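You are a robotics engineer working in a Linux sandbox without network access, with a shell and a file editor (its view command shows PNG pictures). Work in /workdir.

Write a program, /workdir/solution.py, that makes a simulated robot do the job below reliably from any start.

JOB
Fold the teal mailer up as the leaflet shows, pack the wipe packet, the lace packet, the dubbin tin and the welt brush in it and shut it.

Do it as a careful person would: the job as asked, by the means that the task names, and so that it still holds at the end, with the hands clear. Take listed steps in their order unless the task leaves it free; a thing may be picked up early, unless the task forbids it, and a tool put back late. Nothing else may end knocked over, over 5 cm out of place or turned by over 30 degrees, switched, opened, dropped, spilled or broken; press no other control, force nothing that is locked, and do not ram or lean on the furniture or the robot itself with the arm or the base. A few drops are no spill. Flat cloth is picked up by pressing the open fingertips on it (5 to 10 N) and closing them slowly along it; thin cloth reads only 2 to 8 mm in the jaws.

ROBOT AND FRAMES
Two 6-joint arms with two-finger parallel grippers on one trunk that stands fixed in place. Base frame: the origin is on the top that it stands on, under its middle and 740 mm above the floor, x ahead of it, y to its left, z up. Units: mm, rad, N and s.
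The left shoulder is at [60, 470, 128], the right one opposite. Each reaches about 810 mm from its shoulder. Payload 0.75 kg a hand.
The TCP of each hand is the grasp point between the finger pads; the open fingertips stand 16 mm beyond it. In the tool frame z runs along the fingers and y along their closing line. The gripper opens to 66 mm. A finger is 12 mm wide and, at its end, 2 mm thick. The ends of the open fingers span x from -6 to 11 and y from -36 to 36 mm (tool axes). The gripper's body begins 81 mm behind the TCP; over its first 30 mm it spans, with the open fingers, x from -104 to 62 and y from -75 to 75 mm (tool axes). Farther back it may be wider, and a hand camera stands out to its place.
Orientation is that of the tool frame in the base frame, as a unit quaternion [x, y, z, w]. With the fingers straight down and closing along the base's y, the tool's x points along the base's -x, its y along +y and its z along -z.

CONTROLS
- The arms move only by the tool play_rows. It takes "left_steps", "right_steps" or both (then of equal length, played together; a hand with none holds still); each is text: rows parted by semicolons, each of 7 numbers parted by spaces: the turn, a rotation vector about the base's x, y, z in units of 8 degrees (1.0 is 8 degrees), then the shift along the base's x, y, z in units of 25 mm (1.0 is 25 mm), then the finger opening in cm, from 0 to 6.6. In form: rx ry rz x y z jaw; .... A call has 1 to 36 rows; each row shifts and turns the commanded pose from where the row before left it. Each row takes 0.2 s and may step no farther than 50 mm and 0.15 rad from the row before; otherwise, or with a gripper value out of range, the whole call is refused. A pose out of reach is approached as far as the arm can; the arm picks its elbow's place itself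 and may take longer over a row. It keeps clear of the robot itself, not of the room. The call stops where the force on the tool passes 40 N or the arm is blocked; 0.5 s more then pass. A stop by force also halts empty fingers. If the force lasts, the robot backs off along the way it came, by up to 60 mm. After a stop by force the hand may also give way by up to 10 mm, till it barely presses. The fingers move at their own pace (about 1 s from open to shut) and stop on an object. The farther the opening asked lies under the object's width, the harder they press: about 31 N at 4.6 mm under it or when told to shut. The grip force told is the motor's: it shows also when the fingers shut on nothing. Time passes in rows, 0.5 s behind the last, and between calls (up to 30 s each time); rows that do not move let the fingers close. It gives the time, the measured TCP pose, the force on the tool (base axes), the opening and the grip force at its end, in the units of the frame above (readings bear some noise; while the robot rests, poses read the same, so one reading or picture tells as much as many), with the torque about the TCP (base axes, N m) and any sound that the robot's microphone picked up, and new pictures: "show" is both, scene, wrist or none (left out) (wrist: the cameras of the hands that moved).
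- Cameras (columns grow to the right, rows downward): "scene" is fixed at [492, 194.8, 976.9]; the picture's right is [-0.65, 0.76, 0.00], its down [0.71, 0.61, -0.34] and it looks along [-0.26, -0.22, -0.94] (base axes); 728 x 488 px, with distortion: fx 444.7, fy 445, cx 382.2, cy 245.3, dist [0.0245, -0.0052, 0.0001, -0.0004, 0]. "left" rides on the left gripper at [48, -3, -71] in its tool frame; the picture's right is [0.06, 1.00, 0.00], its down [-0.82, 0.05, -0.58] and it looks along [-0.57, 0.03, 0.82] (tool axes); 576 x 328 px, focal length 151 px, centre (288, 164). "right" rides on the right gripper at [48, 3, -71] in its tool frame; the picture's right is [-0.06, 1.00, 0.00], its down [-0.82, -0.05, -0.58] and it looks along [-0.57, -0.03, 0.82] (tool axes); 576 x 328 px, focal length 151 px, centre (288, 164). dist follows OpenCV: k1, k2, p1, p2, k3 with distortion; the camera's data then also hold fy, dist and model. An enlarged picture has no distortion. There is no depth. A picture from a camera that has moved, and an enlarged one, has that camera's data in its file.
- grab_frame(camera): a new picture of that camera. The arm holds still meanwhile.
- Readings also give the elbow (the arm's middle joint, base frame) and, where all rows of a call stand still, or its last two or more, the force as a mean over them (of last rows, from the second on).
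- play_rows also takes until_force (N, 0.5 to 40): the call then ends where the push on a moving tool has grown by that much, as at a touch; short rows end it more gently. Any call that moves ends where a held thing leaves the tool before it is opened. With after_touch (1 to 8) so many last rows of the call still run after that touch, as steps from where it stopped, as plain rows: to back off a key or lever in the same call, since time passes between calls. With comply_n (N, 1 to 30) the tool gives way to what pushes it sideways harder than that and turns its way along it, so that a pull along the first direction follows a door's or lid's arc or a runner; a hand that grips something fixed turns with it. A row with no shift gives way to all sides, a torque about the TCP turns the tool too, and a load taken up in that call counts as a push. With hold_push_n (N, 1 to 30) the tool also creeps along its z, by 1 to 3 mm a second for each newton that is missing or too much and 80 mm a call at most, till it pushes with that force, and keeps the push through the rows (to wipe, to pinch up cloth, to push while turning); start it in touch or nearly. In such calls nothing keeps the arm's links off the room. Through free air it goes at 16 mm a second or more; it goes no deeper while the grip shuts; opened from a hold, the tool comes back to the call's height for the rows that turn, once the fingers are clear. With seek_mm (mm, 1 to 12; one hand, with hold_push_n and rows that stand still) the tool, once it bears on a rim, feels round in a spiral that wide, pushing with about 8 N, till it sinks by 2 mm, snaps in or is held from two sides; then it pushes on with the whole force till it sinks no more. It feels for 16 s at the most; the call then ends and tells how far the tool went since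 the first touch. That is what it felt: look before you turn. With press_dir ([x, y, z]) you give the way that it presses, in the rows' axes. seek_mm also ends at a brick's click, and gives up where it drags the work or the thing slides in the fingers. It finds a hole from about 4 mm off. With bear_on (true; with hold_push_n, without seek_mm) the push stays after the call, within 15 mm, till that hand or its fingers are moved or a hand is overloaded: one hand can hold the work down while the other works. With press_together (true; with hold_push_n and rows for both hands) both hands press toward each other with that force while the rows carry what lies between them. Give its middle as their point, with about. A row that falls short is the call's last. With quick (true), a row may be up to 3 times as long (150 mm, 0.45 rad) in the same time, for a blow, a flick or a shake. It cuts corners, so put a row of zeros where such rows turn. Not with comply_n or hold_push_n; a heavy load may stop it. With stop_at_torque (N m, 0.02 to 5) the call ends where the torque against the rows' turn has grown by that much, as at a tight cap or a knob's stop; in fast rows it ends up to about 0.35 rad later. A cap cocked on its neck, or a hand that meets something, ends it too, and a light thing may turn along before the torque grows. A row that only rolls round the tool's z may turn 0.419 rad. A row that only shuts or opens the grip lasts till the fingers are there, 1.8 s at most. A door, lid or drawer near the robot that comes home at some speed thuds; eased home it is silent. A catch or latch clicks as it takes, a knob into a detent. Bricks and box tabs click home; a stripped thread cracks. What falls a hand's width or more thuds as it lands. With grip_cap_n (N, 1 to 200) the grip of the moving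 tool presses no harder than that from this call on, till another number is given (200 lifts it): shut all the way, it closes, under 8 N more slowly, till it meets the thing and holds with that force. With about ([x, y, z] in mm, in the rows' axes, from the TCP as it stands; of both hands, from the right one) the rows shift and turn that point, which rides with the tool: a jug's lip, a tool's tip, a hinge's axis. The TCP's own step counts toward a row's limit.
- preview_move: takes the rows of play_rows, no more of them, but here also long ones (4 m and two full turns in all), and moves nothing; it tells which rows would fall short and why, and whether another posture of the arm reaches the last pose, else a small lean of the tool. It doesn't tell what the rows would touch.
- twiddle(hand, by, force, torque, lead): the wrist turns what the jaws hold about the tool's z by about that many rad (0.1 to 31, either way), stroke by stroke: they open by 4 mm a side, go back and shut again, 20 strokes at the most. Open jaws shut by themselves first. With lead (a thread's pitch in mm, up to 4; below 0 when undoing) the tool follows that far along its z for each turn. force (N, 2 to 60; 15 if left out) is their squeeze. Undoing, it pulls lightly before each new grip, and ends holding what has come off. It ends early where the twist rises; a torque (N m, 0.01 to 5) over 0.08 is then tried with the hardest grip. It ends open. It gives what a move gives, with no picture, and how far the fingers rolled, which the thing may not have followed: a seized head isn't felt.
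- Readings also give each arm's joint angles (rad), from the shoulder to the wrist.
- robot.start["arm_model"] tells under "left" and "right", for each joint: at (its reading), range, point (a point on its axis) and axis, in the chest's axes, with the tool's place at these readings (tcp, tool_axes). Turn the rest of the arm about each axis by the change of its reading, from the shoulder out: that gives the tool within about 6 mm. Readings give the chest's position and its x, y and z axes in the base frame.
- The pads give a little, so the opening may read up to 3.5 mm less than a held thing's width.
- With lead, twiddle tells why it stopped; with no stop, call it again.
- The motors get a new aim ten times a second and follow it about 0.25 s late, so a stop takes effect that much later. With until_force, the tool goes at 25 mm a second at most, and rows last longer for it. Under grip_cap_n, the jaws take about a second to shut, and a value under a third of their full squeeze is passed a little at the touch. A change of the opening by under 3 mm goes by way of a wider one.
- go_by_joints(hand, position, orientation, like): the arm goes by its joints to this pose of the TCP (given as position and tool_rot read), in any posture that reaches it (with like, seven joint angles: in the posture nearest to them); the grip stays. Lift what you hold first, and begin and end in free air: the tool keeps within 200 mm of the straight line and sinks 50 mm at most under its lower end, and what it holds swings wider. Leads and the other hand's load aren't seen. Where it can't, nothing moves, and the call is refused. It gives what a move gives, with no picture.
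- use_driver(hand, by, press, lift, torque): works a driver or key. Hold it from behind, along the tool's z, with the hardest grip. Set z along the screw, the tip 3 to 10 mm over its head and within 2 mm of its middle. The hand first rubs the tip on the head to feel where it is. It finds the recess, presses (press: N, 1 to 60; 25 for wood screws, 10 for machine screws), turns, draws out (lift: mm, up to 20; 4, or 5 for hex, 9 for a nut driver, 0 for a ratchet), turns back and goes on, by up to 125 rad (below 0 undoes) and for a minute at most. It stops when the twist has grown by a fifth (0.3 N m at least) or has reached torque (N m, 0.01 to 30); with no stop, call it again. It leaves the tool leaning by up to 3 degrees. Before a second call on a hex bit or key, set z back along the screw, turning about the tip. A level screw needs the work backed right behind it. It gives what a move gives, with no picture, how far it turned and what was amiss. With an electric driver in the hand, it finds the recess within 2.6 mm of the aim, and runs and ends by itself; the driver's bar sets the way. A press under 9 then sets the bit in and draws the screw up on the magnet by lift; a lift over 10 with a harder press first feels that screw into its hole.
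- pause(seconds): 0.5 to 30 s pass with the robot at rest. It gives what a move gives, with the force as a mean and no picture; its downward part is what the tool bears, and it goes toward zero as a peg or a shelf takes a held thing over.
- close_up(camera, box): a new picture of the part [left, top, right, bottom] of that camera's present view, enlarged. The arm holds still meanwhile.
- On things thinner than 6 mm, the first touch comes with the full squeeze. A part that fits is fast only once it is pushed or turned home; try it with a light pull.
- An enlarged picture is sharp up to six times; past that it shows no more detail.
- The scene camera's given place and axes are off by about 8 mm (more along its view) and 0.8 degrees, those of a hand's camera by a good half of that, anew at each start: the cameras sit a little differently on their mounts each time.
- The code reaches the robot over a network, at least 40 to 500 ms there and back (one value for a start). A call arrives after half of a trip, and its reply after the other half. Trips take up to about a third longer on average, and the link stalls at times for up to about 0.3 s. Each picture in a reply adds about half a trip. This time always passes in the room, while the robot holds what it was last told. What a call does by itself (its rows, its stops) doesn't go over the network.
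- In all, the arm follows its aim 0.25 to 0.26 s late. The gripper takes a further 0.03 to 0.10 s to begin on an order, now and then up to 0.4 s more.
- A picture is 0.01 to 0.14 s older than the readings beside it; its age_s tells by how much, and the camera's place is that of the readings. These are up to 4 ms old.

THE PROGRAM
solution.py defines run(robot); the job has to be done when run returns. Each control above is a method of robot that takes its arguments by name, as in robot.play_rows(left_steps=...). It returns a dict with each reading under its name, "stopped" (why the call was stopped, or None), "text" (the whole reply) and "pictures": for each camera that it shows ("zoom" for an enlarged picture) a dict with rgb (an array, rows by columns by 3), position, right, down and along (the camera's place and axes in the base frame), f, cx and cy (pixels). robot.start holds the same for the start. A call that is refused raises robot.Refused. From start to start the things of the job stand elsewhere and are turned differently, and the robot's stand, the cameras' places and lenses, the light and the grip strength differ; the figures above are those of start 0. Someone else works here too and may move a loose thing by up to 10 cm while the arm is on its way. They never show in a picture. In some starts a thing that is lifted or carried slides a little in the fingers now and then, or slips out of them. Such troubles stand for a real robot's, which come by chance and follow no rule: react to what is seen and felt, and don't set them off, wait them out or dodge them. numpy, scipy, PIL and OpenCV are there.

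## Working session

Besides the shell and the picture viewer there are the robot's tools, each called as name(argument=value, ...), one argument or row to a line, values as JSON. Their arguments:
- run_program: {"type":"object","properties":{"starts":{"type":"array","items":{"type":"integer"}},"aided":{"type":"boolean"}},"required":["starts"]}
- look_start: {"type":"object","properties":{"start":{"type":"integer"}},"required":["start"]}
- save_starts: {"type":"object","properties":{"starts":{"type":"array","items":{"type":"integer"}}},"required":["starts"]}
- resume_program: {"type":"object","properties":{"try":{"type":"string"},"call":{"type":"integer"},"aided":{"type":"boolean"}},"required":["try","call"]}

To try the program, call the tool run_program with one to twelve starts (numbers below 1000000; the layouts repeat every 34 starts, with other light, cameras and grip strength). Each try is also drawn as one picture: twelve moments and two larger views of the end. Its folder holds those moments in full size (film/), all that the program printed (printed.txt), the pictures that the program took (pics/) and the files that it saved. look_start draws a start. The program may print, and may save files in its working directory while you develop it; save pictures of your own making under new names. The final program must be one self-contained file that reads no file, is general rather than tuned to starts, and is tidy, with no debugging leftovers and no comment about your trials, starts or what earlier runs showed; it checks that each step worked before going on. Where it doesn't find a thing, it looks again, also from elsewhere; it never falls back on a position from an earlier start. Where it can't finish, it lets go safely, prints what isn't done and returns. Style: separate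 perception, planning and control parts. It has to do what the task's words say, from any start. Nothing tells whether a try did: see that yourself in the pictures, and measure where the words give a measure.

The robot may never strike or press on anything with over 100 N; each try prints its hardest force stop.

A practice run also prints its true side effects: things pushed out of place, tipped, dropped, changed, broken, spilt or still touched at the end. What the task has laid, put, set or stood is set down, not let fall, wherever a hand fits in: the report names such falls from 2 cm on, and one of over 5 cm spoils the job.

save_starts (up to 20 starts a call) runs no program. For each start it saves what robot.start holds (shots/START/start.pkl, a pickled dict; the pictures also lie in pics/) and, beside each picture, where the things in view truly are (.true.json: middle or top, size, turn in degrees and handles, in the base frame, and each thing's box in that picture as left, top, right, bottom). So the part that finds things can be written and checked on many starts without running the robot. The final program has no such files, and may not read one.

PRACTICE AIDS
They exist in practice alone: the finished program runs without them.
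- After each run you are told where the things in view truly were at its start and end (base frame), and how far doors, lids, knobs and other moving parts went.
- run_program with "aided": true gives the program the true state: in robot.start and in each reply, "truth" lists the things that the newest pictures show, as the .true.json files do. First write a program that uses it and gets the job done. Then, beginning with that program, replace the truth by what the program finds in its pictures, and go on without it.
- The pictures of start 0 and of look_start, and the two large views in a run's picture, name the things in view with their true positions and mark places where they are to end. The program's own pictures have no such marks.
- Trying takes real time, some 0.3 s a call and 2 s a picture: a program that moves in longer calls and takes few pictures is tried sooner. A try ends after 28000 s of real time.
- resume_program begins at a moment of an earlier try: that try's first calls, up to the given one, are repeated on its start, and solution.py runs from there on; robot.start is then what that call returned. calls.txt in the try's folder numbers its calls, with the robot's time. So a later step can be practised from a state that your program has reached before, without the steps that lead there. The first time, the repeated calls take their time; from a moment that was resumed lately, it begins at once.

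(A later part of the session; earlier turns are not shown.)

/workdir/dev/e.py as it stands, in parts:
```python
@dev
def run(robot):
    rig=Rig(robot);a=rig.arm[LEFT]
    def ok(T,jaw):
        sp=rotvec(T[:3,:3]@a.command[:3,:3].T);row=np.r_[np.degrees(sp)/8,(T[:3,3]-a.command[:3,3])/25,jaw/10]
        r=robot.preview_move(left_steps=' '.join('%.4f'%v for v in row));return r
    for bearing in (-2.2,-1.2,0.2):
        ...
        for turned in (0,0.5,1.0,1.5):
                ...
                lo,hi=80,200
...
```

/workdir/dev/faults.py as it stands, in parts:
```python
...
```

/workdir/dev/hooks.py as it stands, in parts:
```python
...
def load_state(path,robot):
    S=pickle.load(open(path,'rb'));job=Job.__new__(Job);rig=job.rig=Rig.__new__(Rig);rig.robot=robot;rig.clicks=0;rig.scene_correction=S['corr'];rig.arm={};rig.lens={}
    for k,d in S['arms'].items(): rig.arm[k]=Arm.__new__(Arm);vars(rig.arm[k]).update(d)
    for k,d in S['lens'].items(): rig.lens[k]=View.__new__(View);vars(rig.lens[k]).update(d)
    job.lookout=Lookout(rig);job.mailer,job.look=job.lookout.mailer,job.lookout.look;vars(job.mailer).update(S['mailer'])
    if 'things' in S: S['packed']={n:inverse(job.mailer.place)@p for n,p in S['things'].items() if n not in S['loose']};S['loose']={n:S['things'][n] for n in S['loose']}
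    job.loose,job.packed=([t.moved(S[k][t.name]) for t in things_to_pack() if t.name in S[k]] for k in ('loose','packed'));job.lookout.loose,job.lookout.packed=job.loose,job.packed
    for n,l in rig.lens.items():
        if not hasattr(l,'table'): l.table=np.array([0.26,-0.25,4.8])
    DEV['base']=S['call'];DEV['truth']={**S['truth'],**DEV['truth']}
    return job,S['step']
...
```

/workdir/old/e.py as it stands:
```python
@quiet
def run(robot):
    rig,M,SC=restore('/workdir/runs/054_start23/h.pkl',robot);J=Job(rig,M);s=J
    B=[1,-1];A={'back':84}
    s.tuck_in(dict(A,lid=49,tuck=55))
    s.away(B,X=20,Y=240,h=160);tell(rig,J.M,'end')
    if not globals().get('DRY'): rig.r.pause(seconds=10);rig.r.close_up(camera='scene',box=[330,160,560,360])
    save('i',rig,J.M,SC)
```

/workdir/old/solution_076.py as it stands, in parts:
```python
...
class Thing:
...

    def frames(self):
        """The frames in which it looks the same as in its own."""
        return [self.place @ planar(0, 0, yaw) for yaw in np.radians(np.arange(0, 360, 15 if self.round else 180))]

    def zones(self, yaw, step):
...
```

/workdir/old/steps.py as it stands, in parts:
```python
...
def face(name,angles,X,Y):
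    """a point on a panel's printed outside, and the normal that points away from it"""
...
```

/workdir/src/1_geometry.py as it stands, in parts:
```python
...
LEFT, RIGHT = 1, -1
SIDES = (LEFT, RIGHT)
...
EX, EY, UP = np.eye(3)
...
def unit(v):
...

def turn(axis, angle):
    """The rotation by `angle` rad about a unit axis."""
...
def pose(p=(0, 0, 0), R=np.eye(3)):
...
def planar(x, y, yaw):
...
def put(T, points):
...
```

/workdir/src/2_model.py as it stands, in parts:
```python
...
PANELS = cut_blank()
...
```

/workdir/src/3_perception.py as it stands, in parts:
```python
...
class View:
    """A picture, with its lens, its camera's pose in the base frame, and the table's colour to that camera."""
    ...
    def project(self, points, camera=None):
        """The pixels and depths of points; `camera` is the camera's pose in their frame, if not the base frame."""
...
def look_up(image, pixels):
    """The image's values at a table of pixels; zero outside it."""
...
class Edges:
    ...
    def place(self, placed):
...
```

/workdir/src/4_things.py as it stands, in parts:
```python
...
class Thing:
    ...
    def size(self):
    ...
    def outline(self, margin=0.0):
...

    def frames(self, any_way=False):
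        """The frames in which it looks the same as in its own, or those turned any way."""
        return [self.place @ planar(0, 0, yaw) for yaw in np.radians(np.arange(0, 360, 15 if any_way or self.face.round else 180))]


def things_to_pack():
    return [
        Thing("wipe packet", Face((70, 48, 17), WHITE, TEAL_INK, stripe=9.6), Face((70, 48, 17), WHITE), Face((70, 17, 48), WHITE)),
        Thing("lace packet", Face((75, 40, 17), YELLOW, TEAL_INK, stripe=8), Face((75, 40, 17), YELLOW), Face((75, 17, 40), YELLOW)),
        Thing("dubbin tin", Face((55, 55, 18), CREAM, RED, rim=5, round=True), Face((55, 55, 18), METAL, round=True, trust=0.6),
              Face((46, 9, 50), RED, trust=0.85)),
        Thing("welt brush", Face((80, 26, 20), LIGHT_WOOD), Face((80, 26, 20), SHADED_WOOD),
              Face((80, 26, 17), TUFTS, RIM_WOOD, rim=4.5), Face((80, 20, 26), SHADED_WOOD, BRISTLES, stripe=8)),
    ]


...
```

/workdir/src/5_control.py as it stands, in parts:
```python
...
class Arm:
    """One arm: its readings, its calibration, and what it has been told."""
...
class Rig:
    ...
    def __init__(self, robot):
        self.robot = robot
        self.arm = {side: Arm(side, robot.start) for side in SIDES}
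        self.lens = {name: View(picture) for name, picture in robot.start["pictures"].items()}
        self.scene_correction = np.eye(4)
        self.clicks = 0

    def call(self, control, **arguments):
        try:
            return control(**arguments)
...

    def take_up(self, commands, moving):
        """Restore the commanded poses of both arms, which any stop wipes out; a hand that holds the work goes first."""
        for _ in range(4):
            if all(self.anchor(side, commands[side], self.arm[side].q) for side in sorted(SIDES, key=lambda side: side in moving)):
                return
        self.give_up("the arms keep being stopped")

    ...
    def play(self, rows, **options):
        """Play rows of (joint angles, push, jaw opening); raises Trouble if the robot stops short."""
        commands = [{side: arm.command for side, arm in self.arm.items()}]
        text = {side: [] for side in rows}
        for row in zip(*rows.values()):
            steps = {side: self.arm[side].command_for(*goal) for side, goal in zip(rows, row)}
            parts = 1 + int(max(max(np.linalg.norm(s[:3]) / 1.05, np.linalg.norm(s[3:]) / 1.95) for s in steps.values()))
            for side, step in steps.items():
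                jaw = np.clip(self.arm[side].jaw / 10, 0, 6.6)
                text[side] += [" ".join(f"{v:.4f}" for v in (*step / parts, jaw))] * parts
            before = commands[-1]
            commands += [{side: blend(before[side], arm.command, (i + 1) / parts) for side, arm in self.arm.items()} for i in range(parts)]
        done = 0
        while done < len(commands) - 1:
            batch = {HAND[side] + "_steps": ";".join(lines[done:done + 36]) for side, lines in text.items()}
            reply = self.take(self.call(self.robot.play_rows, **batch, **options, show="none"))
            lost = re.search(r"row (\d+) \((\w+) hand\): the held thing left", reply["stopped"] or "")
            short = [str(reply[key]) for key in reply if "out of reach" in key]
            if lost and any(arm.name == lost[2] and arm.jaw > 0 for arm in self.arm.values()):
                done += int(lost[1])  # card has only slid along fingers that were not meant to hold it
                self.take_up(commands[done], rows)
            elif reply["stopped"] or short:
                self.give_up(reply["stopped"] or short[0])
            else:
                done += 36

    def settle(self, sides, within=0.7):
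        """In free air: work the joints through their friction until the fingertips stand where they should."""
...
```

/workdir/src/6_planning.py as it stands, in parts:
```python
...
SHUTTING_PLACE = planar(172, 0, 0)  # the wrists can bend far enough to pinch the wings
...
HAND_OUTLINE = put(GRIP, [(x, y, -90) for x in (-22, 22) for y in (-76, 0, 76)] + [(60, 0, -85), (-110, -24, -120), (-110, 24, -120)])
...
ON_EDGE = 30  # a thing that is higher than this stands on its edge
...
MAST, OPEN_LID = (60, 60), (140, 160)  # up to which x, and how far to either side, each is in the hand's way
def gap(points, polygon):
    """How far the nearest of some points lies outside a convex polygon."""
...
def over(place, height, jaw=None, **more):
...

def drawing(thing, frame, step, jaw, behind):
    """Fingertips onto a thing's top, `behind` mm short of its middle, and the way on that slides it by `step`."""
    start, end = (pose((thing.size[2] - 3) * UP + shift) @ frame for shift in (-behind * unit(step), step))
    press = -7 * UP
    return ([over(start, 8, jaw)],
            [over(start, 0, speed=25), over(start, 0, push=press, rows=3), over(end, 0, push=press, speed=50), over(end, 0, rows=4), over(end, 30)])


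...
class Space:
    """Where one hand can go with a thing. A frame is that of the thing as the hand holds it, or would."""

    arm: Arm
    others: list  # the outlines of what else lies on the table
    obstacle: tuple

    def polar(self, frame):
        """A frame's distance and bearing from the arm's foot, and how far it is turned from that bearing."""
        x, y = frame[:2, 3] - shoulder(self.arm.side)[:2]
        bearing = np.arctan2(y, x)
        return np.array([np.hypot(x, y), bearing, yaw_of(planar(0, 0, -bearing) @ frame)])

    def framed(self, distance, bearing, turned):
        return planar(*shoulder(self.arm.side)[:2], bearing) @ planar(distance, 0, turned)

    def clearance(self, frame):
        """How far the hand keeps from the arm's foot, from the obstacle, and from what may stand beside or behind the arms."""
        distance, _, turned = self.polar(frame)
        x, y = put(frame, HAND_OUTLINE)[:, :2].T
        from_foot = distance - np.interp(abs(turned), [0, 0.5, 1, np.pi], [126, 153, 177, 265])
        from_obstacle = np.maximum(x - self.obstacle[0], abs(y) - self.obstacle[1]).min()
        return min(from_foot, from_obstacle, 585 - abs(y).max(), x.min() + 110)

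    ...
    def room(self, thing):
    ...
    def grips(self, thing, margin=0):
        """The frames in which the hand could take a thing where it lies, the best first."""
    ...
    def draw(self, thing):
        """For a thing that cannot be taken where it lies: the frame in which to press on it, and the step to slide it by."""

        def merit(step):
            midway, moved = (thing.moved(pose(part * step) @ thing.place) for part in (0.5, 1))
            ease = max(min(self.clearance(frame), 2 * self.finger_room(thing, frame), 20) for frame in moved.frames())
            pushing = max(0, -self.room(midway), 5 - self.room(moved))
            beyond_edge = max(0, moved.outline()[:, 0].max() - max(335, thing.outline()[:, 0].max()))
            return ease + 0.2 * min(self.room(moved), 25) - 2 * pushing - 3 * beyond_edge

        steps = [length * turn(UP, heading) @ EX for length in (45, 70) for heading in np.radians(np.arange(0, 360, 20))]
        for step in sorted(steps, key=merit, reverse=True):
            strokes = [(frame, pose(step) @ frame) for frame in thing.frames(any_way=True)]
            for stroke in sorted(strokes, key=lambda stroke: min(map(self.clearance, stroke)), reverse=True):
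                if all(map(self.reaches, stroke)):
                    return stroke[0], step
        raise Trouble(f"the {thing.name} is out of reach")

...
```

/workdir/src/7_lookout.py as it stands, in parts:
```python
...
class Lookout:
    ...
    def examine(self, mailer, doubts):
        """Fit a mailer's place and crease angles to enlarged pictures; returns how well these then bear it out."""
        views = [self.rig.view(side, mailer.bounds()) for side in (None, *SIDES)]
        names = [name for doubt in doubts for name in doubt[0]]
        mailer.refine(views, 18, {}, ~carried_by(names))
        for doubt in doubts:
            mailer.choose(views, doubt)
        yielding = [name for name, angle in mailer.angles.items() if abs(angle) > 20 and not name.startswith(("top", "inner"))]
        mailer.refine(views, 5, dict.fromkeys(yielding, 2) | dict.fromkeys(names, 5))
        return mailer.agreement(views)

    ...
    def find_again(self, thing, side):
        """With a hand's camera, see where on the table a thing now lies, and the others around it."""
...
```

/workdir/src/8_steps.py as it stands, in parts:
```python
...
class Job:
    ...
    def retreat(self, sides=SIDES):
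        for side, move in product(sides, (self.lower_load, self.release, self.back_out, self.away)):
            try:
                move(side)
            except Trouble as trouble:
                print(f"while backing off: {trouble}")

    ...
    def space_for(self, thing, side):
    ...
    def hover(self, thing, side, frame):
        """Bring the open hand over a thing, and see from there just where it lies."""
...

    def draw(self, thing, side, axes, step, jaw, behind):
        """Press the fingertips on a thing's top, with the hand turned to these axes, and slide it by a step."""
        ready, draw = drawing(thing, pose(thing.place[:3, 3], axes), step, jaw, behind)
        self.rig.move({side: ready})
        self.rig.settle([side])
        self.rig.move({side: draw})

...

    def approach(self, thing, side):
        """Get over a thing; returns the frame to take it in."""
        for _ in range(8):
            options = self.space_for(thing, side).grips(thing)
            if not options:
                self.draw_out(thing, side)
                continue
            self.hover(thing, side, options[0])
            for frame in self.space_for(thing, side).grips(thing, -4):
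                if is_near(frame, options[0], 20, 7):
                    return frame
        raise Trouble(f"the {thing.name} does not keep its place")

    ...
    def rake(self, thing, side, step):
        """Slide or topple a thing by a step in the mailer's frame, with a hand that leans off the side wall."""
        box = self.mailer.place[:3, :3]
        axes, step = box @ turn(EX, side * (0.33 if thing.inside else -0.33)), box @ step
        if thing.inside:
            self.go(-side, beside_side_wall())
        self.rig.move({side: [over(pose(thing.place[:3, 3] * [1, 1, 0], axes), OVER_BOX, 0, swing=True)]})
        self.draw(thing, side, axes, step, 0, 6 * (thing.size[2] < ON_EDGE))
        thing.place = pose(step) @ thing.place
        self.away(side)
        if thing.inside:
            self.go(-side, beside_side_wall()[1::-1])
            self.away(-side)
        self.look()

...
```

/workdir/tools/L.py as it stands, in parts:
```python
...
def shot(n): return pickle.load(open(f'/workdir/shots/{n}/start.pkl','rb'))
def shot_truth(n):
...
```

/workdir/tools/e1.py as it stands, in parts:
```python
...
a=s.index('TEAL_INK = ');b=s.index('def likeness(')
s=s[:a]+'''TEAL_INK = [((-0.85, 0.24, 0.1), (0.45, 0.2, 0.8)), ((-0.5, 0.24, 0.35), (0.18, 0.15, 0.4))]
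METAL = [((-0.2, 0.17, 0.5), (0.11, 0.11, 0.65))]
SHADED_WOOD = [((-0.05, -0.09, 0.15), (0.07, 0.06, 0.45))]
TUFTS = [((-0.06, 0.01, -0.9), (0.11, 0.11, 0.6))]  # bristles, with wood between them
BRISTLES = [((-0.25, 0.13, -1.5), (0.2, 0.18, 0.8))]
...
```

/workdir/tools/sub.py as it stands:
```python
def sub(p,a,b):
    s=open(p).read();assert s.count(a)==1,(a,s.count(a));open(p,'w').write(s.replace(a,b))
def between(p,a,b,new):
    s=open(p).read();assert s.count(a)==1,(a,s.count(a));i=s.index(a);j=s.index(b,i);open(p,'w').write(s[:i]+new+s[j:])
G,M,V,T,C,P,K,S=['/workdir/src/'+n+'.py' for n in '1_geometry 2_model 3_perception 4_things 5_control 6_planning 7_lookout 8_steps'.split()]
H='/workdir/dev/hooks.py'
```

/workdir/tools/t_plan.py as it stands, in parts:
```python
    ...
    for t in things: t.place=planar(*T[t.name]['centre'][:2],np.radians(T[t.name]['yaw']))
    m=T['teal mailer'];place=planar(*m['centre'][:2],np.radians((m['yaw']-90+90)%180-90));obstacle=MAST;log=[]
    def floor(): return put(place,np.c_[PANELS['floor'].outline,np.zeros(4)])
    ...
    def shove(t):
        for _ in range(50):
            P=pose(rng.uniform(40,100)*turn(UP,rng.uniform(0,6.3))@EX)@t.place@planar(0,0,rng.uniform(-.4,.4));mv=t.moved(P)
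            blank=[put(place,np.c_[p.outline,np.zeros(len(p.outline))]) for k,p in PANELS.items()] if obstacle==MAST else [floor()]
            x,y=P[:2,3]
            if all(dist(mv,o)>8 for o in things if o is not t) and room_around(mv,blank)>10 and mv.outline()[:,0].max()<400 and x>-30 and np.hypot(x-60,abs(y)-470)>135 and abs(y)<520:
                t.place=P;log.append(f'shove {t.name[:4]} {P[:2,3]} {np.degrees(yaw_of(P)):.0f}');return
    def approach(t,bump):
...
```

```bash
cd /workdir && cat runs/085_*/log.txt | cut -c1-330
```

```text
    140 every row is in reach
    110 left hand would fall short: row 1 (row 1: the arm would meet the robot's body; short by 18.0 mm and 0.0 rad; no clear posture reaches the last pose from here; it does with the tool turned by [0.506, 0.07, 0.087] rad about the base axes)
    117 left hand would fall short: row 1 (row 1: the arm would meet the robot's body; short by 8.0 mm and 0.0 rad; no clear posture reaches the last pose from here; it does with the tool turned by [0.157, 0.209, 0.07] rad about the base axes)
    110 left hand would fall short: row 1 (row 1: the arm would meet the robot's body; short by 15.0 mm and 0.0 rad; no clear posture reaches the last pose from here)
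    117 left hand would fall short: row 1 (row 1: the arm would meet the robot's body; short by 6.0 mm and 0.0 rad; no clear posture reaches the last pose from here; it does with the tool turned by [0.262, 0.035, 0.052] rad about the base axes)
-2.2 0 15 [121, 121]
-2.2 0 25 [113, 117]
-2.2 0 35 [106, 113]
-2.2 0.5 15 [140, 140]
-2.2 0.5 25 [132, 132]
-2.2 0.5 35 [125, 128]
-2.2 1.0 15 [166, 166]
-2.2 1.0 25 [158, 158]
-2.2 1.0 35 [147, 147]
-2.2 1.5 15 [177, 177]
-2.2 1.5 25 [177, 173]
-2.2 1.5 35 [177, 173]
-1.2 0 15 [117, 117]
-1.2 0 25 [110, 117]
-1.2 0 35 [106, 113]
-1.2 0.5 15 [143, 143]
-1.2 0.5 25 [132, 132]
-1.2 0.5 35 [125, 128]
-1.2 1.0 15 [166, 162]
-1.2 1.0 25 [158, 155]
-1.2 1.0 35 [151, 151]
-1.2 1.5 15 [170, 170]
-1.2 1.5 25 [173, 170]
-1.2 1.5 35 [177, 170]
0.2 0 15 [121, 121]
0.2 0 25 [113, 117]
0.2 0 35 [110, 117]
0.2 0.5 15 [147, 143]
0.2 0.5 25 [136, 136]
0.2 0.5 35 [132, 136]
0.2 1.0 15 [170, 170]
0.2 1.0 25 [162, 162]
0.2 1.0 35 [151, 151]
0.2 1.5 15 [177, 177]
0.2 1.5 25 [177, 177]
0.2 1.5 35 [181, 173]
END t=122 real=108 cpu=1
```

```bash
cd /workdir && cat > tools/ed1.py <<'EOF'
from sub import *
between(P,'        for step in sorted(steps, key=merit, reverse=True):','            for stroke in sorted','''        distance, bearing, _ = self.polar(thing.place)
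        off_middle = np.clip(134 - distance, 0, thing.size[1] / 2 - 5) * turn(UP, bearing) @ EX  # away from the arm's foot
        for step in sorted(steps, key=merit, reverse=True):
            strokes = [(pose(off_middle) @ frame, pose(off_middle + step) @ frame) for frame in thing.frames(any_way=True)]
''')
EOF
cd tools && python3 ed1.py && cat > t_map.py <<'EOF'
from L import *
arm=Arm(LEFT,shot(0));floor=put(SHUTTING_PLACE,np.c_[PANELS['floor'].outline,np.zeros(4)]);sp=Space(arm,[floor],OPEN_LID)
t=things_to_pack()[int(sys.argv[1])]
print('      '+' '.join('%4d'%x for x in range(-80,381,30)))
for y in range(540,40,-30):
    row=''
    for x in range(-80,381,30):
        c=''
        for yaw in (0,45,90,135):
            t.place=planar(x,y,np.radians(yaw))
            if np.hypot(*(t.outline()[:,:2]-[60,470]).T).min()<85 or np.hypot(x-60,y-470)<85+t.size[1]/2 or sp.room(t)<3 or np.hypot(x,y)<70: c+=' ';continue
            try:
                for i in range(6):
                    if sp.grips(t): c+=str(i);break
                    f,step=sp.draw(t);t.place=pose(step)@t.place
                else: c+='L'
            except Trouble: c+='X'
        row+=' '+c
    print('%4d '%y+row,flush=True)
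EOF
(python3 t_map.py 0 > /tmp/m0 & python3 t_map.py 3 > /tmp/m3; wait); cat /tmp/m0 /tmp/m3
```

```text
       -80  -50  -20   10   40   70  100  130  160  190  220  250  280  310  340  370
 540  XXXX XXXX                                X X XXXX XXXX 1211 1201 1101 1101 1101
 510  XXXX   X                                     XXXX 1111 1110 1100 1000 1000 1000
 480  XXXX   X                                     0121 0111 0110 0100 0000 0000 0000
 450  XXXX   X                                     1111 0110 0010 0000 0000 0000 0000
 420  XXXX   XX                                    1111 0110 0000 0000 0000 0000 0000
 390  XXXX XXXX    X                          1111 1110 0110 0000 0000 0000 0000 0000
 360  XXXX XXXX XXXX 3  2 3    X    1    1111 1110 0110 0000 0000 0000 0000 0000 0000
 330  XXXX XXXX 3102 2101 2201 2101 1101 1100 1100 0100 0000 0000 0000 0000 0000 0000
 300  XXXX 22L0 2120 2011 1011 1010 1110 1110 0010 0000 0000 0000 0000 0000 0000 0000
 270  XXXX 0221 1121 1121 0121 0110 0110 0110 0010 0000 0000 0000 0000 0000 0000 0000
 240  XXXX 0011 0111 0110 0110 0111 0011 0011 0000 0000 0000 0000 0000 0000 0000 0000
 210  XXXX 2011 1001 1000 1010 1010 1000 1000 0000 0000 0000 0000 0000 0000 0000 0000
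 180  XXXX XXXX XXXX XXXX XXXX XXXX 1111 1111 0101 0000 0000 0000 0000 0000 0000 0000
 150  XXXX XXXX XXXX XXXX XXXX XXXX XXXX XXXX 1111 0010 0000 0000 0000 0000 0000 0000
 120  XXXX XXXX XXXX XXXX XXXX XXXX  X                          1 0000 0000 0000 0000
  90  XXXX XXXX XXXX XXXX XXXX X X                                0000 0000 0000 0000
  60  XXXX XXXX           XXXX X X                                0000 0000 0000 0000
       -80  -50  -20   10   40   70  100  130  160  190  220  250  280  310  340  370
 540  XXXX XXXX  X                          X   XX XXXX XXXX 1211 1201 1101 1101 1101
 510  XXXX  XX                                  XX XXXX 1111 1110 1100 1000 1000 1000
 480  XXXX   X                                  X  0121 0111 0110 0100 0000 0000 0000
 450  XXXX   X                                  X  1111 0110 0010 0000 0000 0000 0000
 420  XXXX   XX                                XX  1111 0110 0000 0000 0000 0000 0000
 390  XXXX XXXX    X                      X   1111 1110 0110 0000 0000 0000 0000 0000
 360  XXXX XXXX XXXX X  X X    X    XX   1111 1110 0110 0000 0000 0000 0000 0000 0000
 330  XXXX XXXX 3102 2101 2201 2101 1101 1100 1100 0100 0000 0000 0000 0000 0000 0000
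 300  XXXX 22L0 2120 2011 1011 1010 1110 1110 0010 0000 0000 0000 0000 0000 0000 0000
 270  XXXX 0221 1121 1121 0121 0110 0110 0110 0010 0000 0000 0000 0000 0000 0000 0000
 240  XXXX 0011 0111 0110 0110 0111 0011 0011 0000 0000 0000 0000 0000 0000 0000 0000
 210  XXXX 2011 1001 1000 1010 1010 1000 1000 0000 0000 0000 0000 0000 0000 0000 0000
 180  XXXX XXXX XXXX XXXX XXXX XXXX 1111 1111 0101 0000 0000 0000 0000 0000 0000 0000
 150  XXXX XXXX XXXX XXXX XXXX XXXX XXXX XXXX 1111 0010 0000 0000 0000 0000 0000 0000
 120  XXXX XXXX XXXX XXXX XXXX XXXX XX   X    1    1    1  1 0 00 0000 0000 0000 0000
  90  XXXX XXXX XXXX XXXX XXXX XXXX                            1  0000 0000 0000 0000
  60  XXXX XXXX           XXXX XXXX                            1  0000 0000 0000 0000
```

```bash
cd /workdir; cd tools; python3 - <<'EOF'
from L import *
names=set()
for n in range(34):
    T=shot_truth(n);names|={k for k in T if not k.startswith('teal mailer')}
print(names)
arm=Arm(LEFT,shot(28));floor=put(SHUTTING_PLACE,np.c_[PANELS['floor'].outline,np.zeros(4)]);sp=Space(arm,[floor],OPEN_LID)
t=things_to_pack()[0];t.place=planar(-6,368,np.radians(123))
try: print(sp.draw(t))
except Trouble as e: print(e)
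d,b,_=sp.polar(t.place);F=sp.framed(134,b,0);print(put(F,HAND_OUTLINE))
ims=[]
for n in range(0,34):
    v=View(shot(n)['pictures']['scene'])
    cells=np.stack(np.meshgrid(np.arange(-400,150,4.),np.arange(-650,650,4.),[0]),-1)[:,:,0]
    px,dp=v.project(cells);im=look_up(v.image,px).astype(np.uint8).transpose(1,0,2).copy()
    im[int((400-110)/4),::3]=(255,0,0);ims.append(im)
ims+= [ims[0]*0]*2
cv2.imwrite('/tmp/a.png',np.vstack([np.hstack(ims[i:i+4]) for i in range(0,36,4)])[...,::-1])
EOF
```

```text
{'wipe packet', 'lace packet', 'welt brush', 'dubbin tin'}
(array([[ -0.5,   0.9,   0. , -12.8],
       [ -0.9,  -0.5,   0. , 357.5],
       [  0. ,   0. ,   1. ,   0. ],
       [  0. ,   0. ,   0. ,   1. ]]), array([ 53.6, -45. ,   0. ]))
[[-103.1  357.9  100.7]
 [ -39.2  316.6  100.7]
 [  24.6  275.3  100.7]
 [ -80.   393.6  112.1]
 [ -16.2  352.3  112.1]
 [  47.7  311.   112.1]
 [   4.5  384.2  117.1]
 [-109.8  251.8  106.9]
 [ -69.5  225.7  106.9]]
```

View /tmp/a.png

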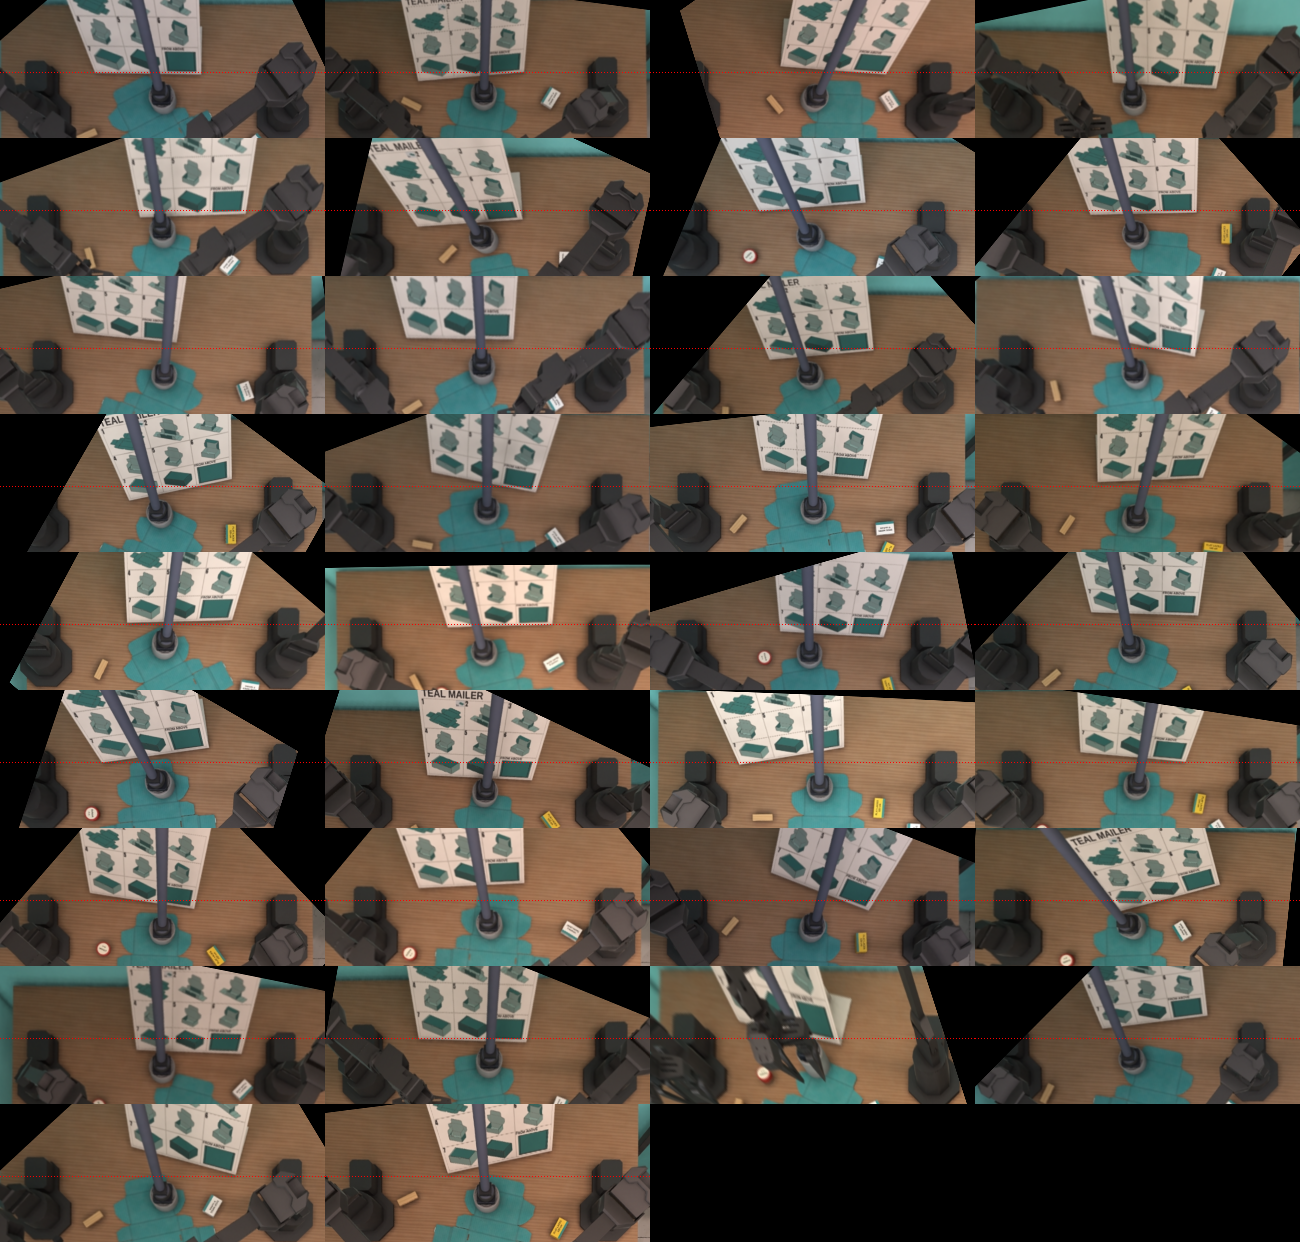

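```bash
cd /workdir && cat > tools/ed1.py <<'EOF'
from sub import *
between(S,'    def draw(self, thing, side, axes','    def approach(self','''    def draw(self, thing, side, frame, step, jaw):
        """Press the fingertips on a thing's top, over the frame given, and slide it by a step."""
        ready, draw = drawing(thing, frame, step, jaw)
        self.rig.move({side: ready})
        self.rig.settle([side])
        self.rig.move({side: draw})

    def draw_out(self, thing, side):
        """Slide a thing to where the hand can take it."""
        expected = thing.place
        self.hover(thing, side, self.space_for(thing, side).draw(thing)[0])
        if np.linalg.norm(thing.place[:3, 3] - expected[:3, 3]) < 20:
            frame, step = self.space_for(thing, side).draw(thing)
            self.rig.move({side: [over(frame, 40, swing=True)]})
            self.draw(thing, side, frame, step, 24)
            self.lookout.find_again(thing, side)

''')
sub(S,'''        self.draw(thing, side, axes, step, 0, 6 * (thing.size[2] < ON_EDGE))
''','''        behind = 6 * unit(step) * (thing.size[2] < ON_EDGE)
        self.draw(thing, side, pose(thing.place[:3, 3] - behind, axes), behind + step, 0)
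''')
between(P,'def drawing(thing, frame, step, jaw, behind):','    press = -7','''def drawing(thing, frame, step, jaw):
    """Fingertips onto a thing's top, over a frame on its ground, and the way on that slides it by `step`."""
    start, end = (pose((thing.size[2] - 3) * UP + shift) @ frame for shift in (0, step))
''')
sub(P,'''            strokes = [(pose(off_middle) @ frame, pose(off_middle + step) @ frame) for frame in thing.frames(any_way=True)]
''','''            strokes = [[pose(off_middle + shift) @ frame for shift in (-3 * unit(step), step)] for frame in thing.frames(any_way=True)]
''')
sub(P,'return stroke[0], step','return stroke[0], step + 3 * unit(step)')
sub(P,'np.clip(134 - distance, 0, thing.size[1] / 2 - 5)','np.clip(133 - distance, 0, thing.size[1] / 2 - 3)')
sub(C,'''        self.clicks = 0

''','''        self.clicks = 0
        self.moved_last = []

''')
sub(C,'''        commands = [{side: arm.command for side, arm in self.arm.items()}]
''','''        self.moved_last = list(rows)
        commands = [{side: arm.command for side, arm in self.arm.items()}]
''')
sub(C,'def take_up(self, commands, moving):','def take_up(self, commands):')
sub(C,'sorted(SIDES, key=lambda side: side in moving)','sorted(SIDES, key=self.moved_last.count)')
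sub(C,'self.take_up(commands[done], rows)','self.take_up(commands[done])')
sub(S,'''        for side, move in product(sides, (self.lower_load''','''        """Let go and get clear, the working hand first: the other one may still keep the mailer from being lifted along."""
        sides = sorted(sides, key=self.rig.moved_last.count, reverse=True)
        for side, move in product(sides, (self.lower_load''')
EOF
cd tools && python3 ed1.py; python3 - <<'EOF'
from L import *
arm=Arm(LEFT,shot(28));floor=put(SHUTTING_PLACE,np.c_[PANELS['floor'].outline,np.zeros(4)]);sp=Space(arm,[floor],OPEN_LID)
for p in ((-6,368),(-5,371),(-8,370),(-10,366)):
    t=things_to_pack()[0];t.place=planar(*p,np.radians(123))
    try:
        for i in range(6):
            if sp.grips(t): print('grip');break
            f,s=sp.draw(t);print(f[:2,3],sp.polar(f),s,end=' ');t.place=pose(s)@t.place
    except Trouble as e: print(e)
EOF
```

```text
the wipe packet is out of reach
the wipe packet is out of reach
the wipe packet is out of reach
the wipe packet is out of reach
```

```bash
cd /workdir && cat > tools/ed1.py <<'EOF'
from sub import *
sub(P,'''    obstacle: tuple

''','''    obstacle: tuple
    rear: float = -110  # behind this x the leaflet may stand; it leans back, which at need leaves a little more room

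''')
sub(P,'x.min() + 110)','x.min() - self.rear)')
sub(P,'if all(map(self.reaches, stroke)):','if all(map(replace(self, rear=-140).reaches, stroke)):')
EOF
cd tools && python3 ed1.py; python3 - <<'EOF'
from L import *
arm=Arm(LEFT,shot(28));floor=put(SHUTTING_PLACE,np.c_[PANELS['floor'].outline,np.zeros(4)]);sp=Space(arm,[floor],OPEN_LID)
for p in ((-6,368),(-5,371),(-8,370),(-10,366)):
    t=things_to_pack()[0];t.place=planar(*p,np.radians(123))
    try:
        for i in range(6):
            if sp.grips(t): print('grip');break
            f,s=sp.draw(t);print(f[:2,3],sp.polar(f),s,end=' ');t.place=pose(s)@t.place
    except Trouble as e: print(e)
EOF
sed -i 's/np.hypot(x-60,abs(y)-470)>135/np.hypot(x-60,abs(y)-470)>90+t.size[1]\/2/; s/x>-30 and/x>-60 and/' t_plan.py
(python3 t_plan.py 1 20 > /tmp/p1.txt & python3 t_map.py 0 > /tmp/m0; wait); cat /tmp/m0; grep -hE "FAIL|Counter" /tmp/p1.txt | grep -oE "^FAIL [0-9]+ [a-z ]*|shove[^']*|Counter.*" | paste - -
```

```text
the wipe packet is out of reach
the wipe packet is out of reach
the wipe packet is out of reach
the wipe packet is out of reach
       -80  -50  -20   10   40   70  100  130  160  190  220  250  280  310  340  370
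 540  XXXX XXXX                                X X XXXX XXXX 1211 1101 1101 1101 1101
 510  XXXX   X                                     XXXX 1111 1110 1100 1000 1000 1000
 480  XXXX   X                                     0221 0111 0110 0100 0000 0000 0000
 450  XXXX   X                                     1221 0110 0010 0000 0000 0000 0000
 420  XXXX   XX                                    1111 0110 0000 0000 0000 0000 0000
 390  XXXX XXXX    X                          1221 1110 0110 0000 0000 0000 0000 0000
 360  XXXX 2212 2111 3  2 2    X    1    1111 1110 0110 0000 0000 0000 0000 0000 0000
 330  XXXX 2112 2101 3101 2201 1101 1101 1100 1100 0100 0000 0000 0000 0000 0000 0000
 300  1221 2120 2110 1011 1011 1010 1110 1110 0010 0000 0000 0000 0000 0000 0000 0000
 270  1121 0221 1121 1111 0121 0110 0110 0110 0010 0000 0000 0000 0000 0000 0000 0000
 240  1111 0011 0111 0120 0110 0111 0011 0011 0000 0000 0000 0000 0000 0000 0000 0000
 210  2112 1011 1001 1000 1010 1010 1000 1000 0000 0000 0000 0000 0000 0000 0000 0000
 180  XXXX XXXX XXXX XXXX XXXX XXXX 1111 1111 0101 0000 0000 0000 0000 0000 0000 0000
 150  XXXX XXXX XXXX XXXX XXXX XXXX XXXX XXXX 1111 0010 0000 0000 0000 0000 0000 0000
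 120  XXXX XXXX XXXX XXXX XXXX XXXX  X                          1 0000 0000 0000 0000
  90  XXXX XXXX XXXX XXXX XXXX X X                                0000 0000 0000 0000
  60  XXXX XXXX           XXXX X X                                0000 0000 0000 0000
FAIL 0 the welt brush is out of reach 	shove welt [  68.5 -352.4] -49
FAIL 5 the welt brush is out of reach 	shove welt [  28.9 -175.8] -14
FAIL 7 the lace packet is out of reach 	shove lace [-49.6 407.5] 167
FAIL 15 the lace packet is out of reach 	shove lace [144.1 393. ] 71
FAIL 21 the welt brush is out of reach 	shove welt [  73.4 -357.3] 54
FAIL 26 the welt brush is out of reach 	shove welt [  35.2 -369.6] 146
FAIL 33 the welt brush is out of reach 	shove welt [  67.8 -365.6] 134
Counter({'draws0': 3170, 'ok': 673, 'draws1': 553, 'draws2': 31, 'draws3': 25, 'fail': 7})	
```

```bash
cd /workdir && cat > tools/ed1.py <<'EOF'
from sub import *
between(P,'        off_middle = np.clip(','            for stroke in sorted','''        on_top = [far for far in np.arange(distance, 133) if gap([self.framed(far, bearing, 0)[:3, 3]], thing.outline()) < -3]
        frames = [self.framed(max([distance] + on_top), bearing, turned) for turned in np.radians(np.arange(0, 360, 15))]
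        for step in sorted(steps, key=merit, reverse=True):
            strokes = [[pose(shift) @ frame for shift in (-3 * unit(step), step)] for frame in frames]
''')
sub(P,'''the frame in which to press on it, and the step to slide it by."""
''','''the frame in which to press on it, and the step to slide it by.

        Close to the arm's foot the fingertips press beyond its middle.
        """
''')
between(T,'    def frames(self, any_way=False):','\n\ndef things_to_pack','''    def frames(self):
        """The frames in which it looks the same as in its own."""
        return [self.place @ planar(0, 0, yaw) for yaw in np.radians(np.arange(0, 360, 15 if self.face.round else 180))]
''')
EOF
cd tools && python3 ed1.py; python3 - <<'EOF'
from L import *
arm=Arm(LEFT,shot(28));floor=put(SHUTTING_PLACE,np.c_[PANELS['floor'].outline,np.zeros(4)]);sp=Space(arm,[floor],OPEN_LID)
for p in ((-6,368),(-5,371),(-8,370),(-10,366)):
    t=things_to_pack()[0];t.place=planar(*p,np.radians(123))
    try:
        for i in range(6):
            if sp.grips(t): print('grip');break
            f,s=sp.draw(t);print(f[:2,3],sp.polar(f),s,end=' ');t.place=pose(s)@t.place
    except Trouble as e: print(e)
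EOF
(python3 t_plan.py 1 20 > /tmp/p1.txt & python3 t_plan.py 2 20 > /tmp/p2.txt; wait); grep -hE "FAIL|Counter" /tmp/p[12].txt | grep -oE "^FAIL [0-9]+ [a-z ]*|shove[^']*|Counter.*" ; grep -E "^(0|2|7|14|26|31) " /tmp/p1.txt
```

```text
[-13.5 361.4] [131.2  -2.2   0. ] [ 36.5 -63.2   0. ] grip
[-14.2 361.9] [131.1  -2.2   0. ] [ 36.5 -63.2   0. ] [ 28.5 307.8] [165.2  -1.8   0.5] [73.  0.  0.] grip
[-14.2 363. ] [130.2  -2.2   0. ] [-12.7 -71.9   0. ] grip
[-13.4 363.1] [129.6  -2.2   0. ] [-12.7 -71.9   0. ] grip
FAIL 2 the welt brush is out of reach 
shove welt [  50.6 -174.4] -21
FAIL 26 the welt brush is out of reach 
shove welt [ -46.3 -380.4] 129
FAIL 26 the welt brush is out of reach 
shove welt [ -40.9 -383.5] 146
FAIL 31 the welt brush is out of reach 
shove welt [ 147.  -396.6] 150
FAIL 31 the welt brush is out of reach 
shove welt [ 131.  -389.9] 153
FAIL 32 the welt brush is out of reach 
shove welt [  80.8 -366.9] -62
FAIL 33 the welt brush is out of reach 
shove welt [  39.2 -367.4] 137
FAIL 33 the welt brush is out of reach 
shove welt [ -37.6 -377.6] 109
Counter({'draws0': 3178, 'ok': 672, 'draws1': 534, 'draws2': 35, 'draws3': 22, 'fail': 8, 'draws4': 1})
FAIL 1 the welt brush is out of reach 
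shove welt [  17.5 -365. ] 53
FAIL 2 the wipe packet is out of reach 
shove wipe [-47.  365.2] -158
FAIL 11 the welt brush is out of reach 
shove welt [   9.  -373.7] 26
FAIL 12 the welt brush is out of reach 
shove welt [ 156.2 -419.5] -120
FAIL 14 the welt brush is out of reach 
shove welt [  36.8 -368. ] -36
FAIL 16 the lace packet is out of reach 
shove lace [170.  471.6] -105
FAIL 18 the lace packet is out of reach 
shove lace [100.3 366.7] -149
FAIL 24 the welt brush is out of reach 
shove welt [ 176.7 -506.7] 81
FAIL 26 the welt brush is out of reach 
shove welt [ -57.7 -370.1] 154
Counter({'draws0': 3178, 'ok': 671, 'draws1': 528, 'draws2': 46, 'draws3': 25, 'fail': 9, 'draws4': 1})
0 ['park lace [280.7 321.6] 0', 'draw wipe [68.6 25. ] -> [226.2 393.5] -142 room 28', 'draw welt [68.6 25. ] -> [ 198.2 -275.4] -64 room 100']
2 ['park dubb [ 301.1 -343.2] 0', 'park welt [  83.1 -255.4] 0', 'draw wipe [ 36.8 -30.9] -> [ 39.9 276.6] -154 room 100', 'draw lace [48.  0.] -> [276.8 486.8] 104 room 100']
7 ['park wipe [159.9 341.5] -45', 'park dubb [ 133.8 -301.5] 45', 'park welt [ 299.  -322.8] 0', 'draw lace [ 24.  -41.6] -> [  7.9 320.9] -179 room 100', 'draw lace [ 24.  -41.6] -> [ 30.8 284.9] -179 room 100', 'draw lace [ 68.6 -25. ] -> [ 96.8 261.7] -174 room 100']
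14 ['park lace [177.5 317.4] 0', 'draw wipe [-68.6  25. ] -> [  3.3 303.6] -88 room 100']
26 ['park wipe [201.7 320.7] 0', 'park lace [220.8 397. ] 0', 'draw welt [36.8 30.9] -> [  23.  -295.9] 139 room 100']
31 ['park dubb [ 241.  -337.2] 0', 'draw wipe [ 36.5 -63.2] -> [229.3 333.3] -125 room 8', 'draw welt [12.7 71.9] -> [ 131.4 -288.5] 151 room 100']
```

```bash
cd /workdir && cp dev/faults.py dev/e.py && sed -i 's/rig.clicks=0;/rig.clicks=0;rig.moved_last=[];/' dev/hooks.py && ./mk && cp -r src old/src_086
python3 -c "print([n%34 for n in range(5100,5110)])"
```

```text
[0, 1, 2, 3, 4, 5, 6, 7, 8, 9]
```

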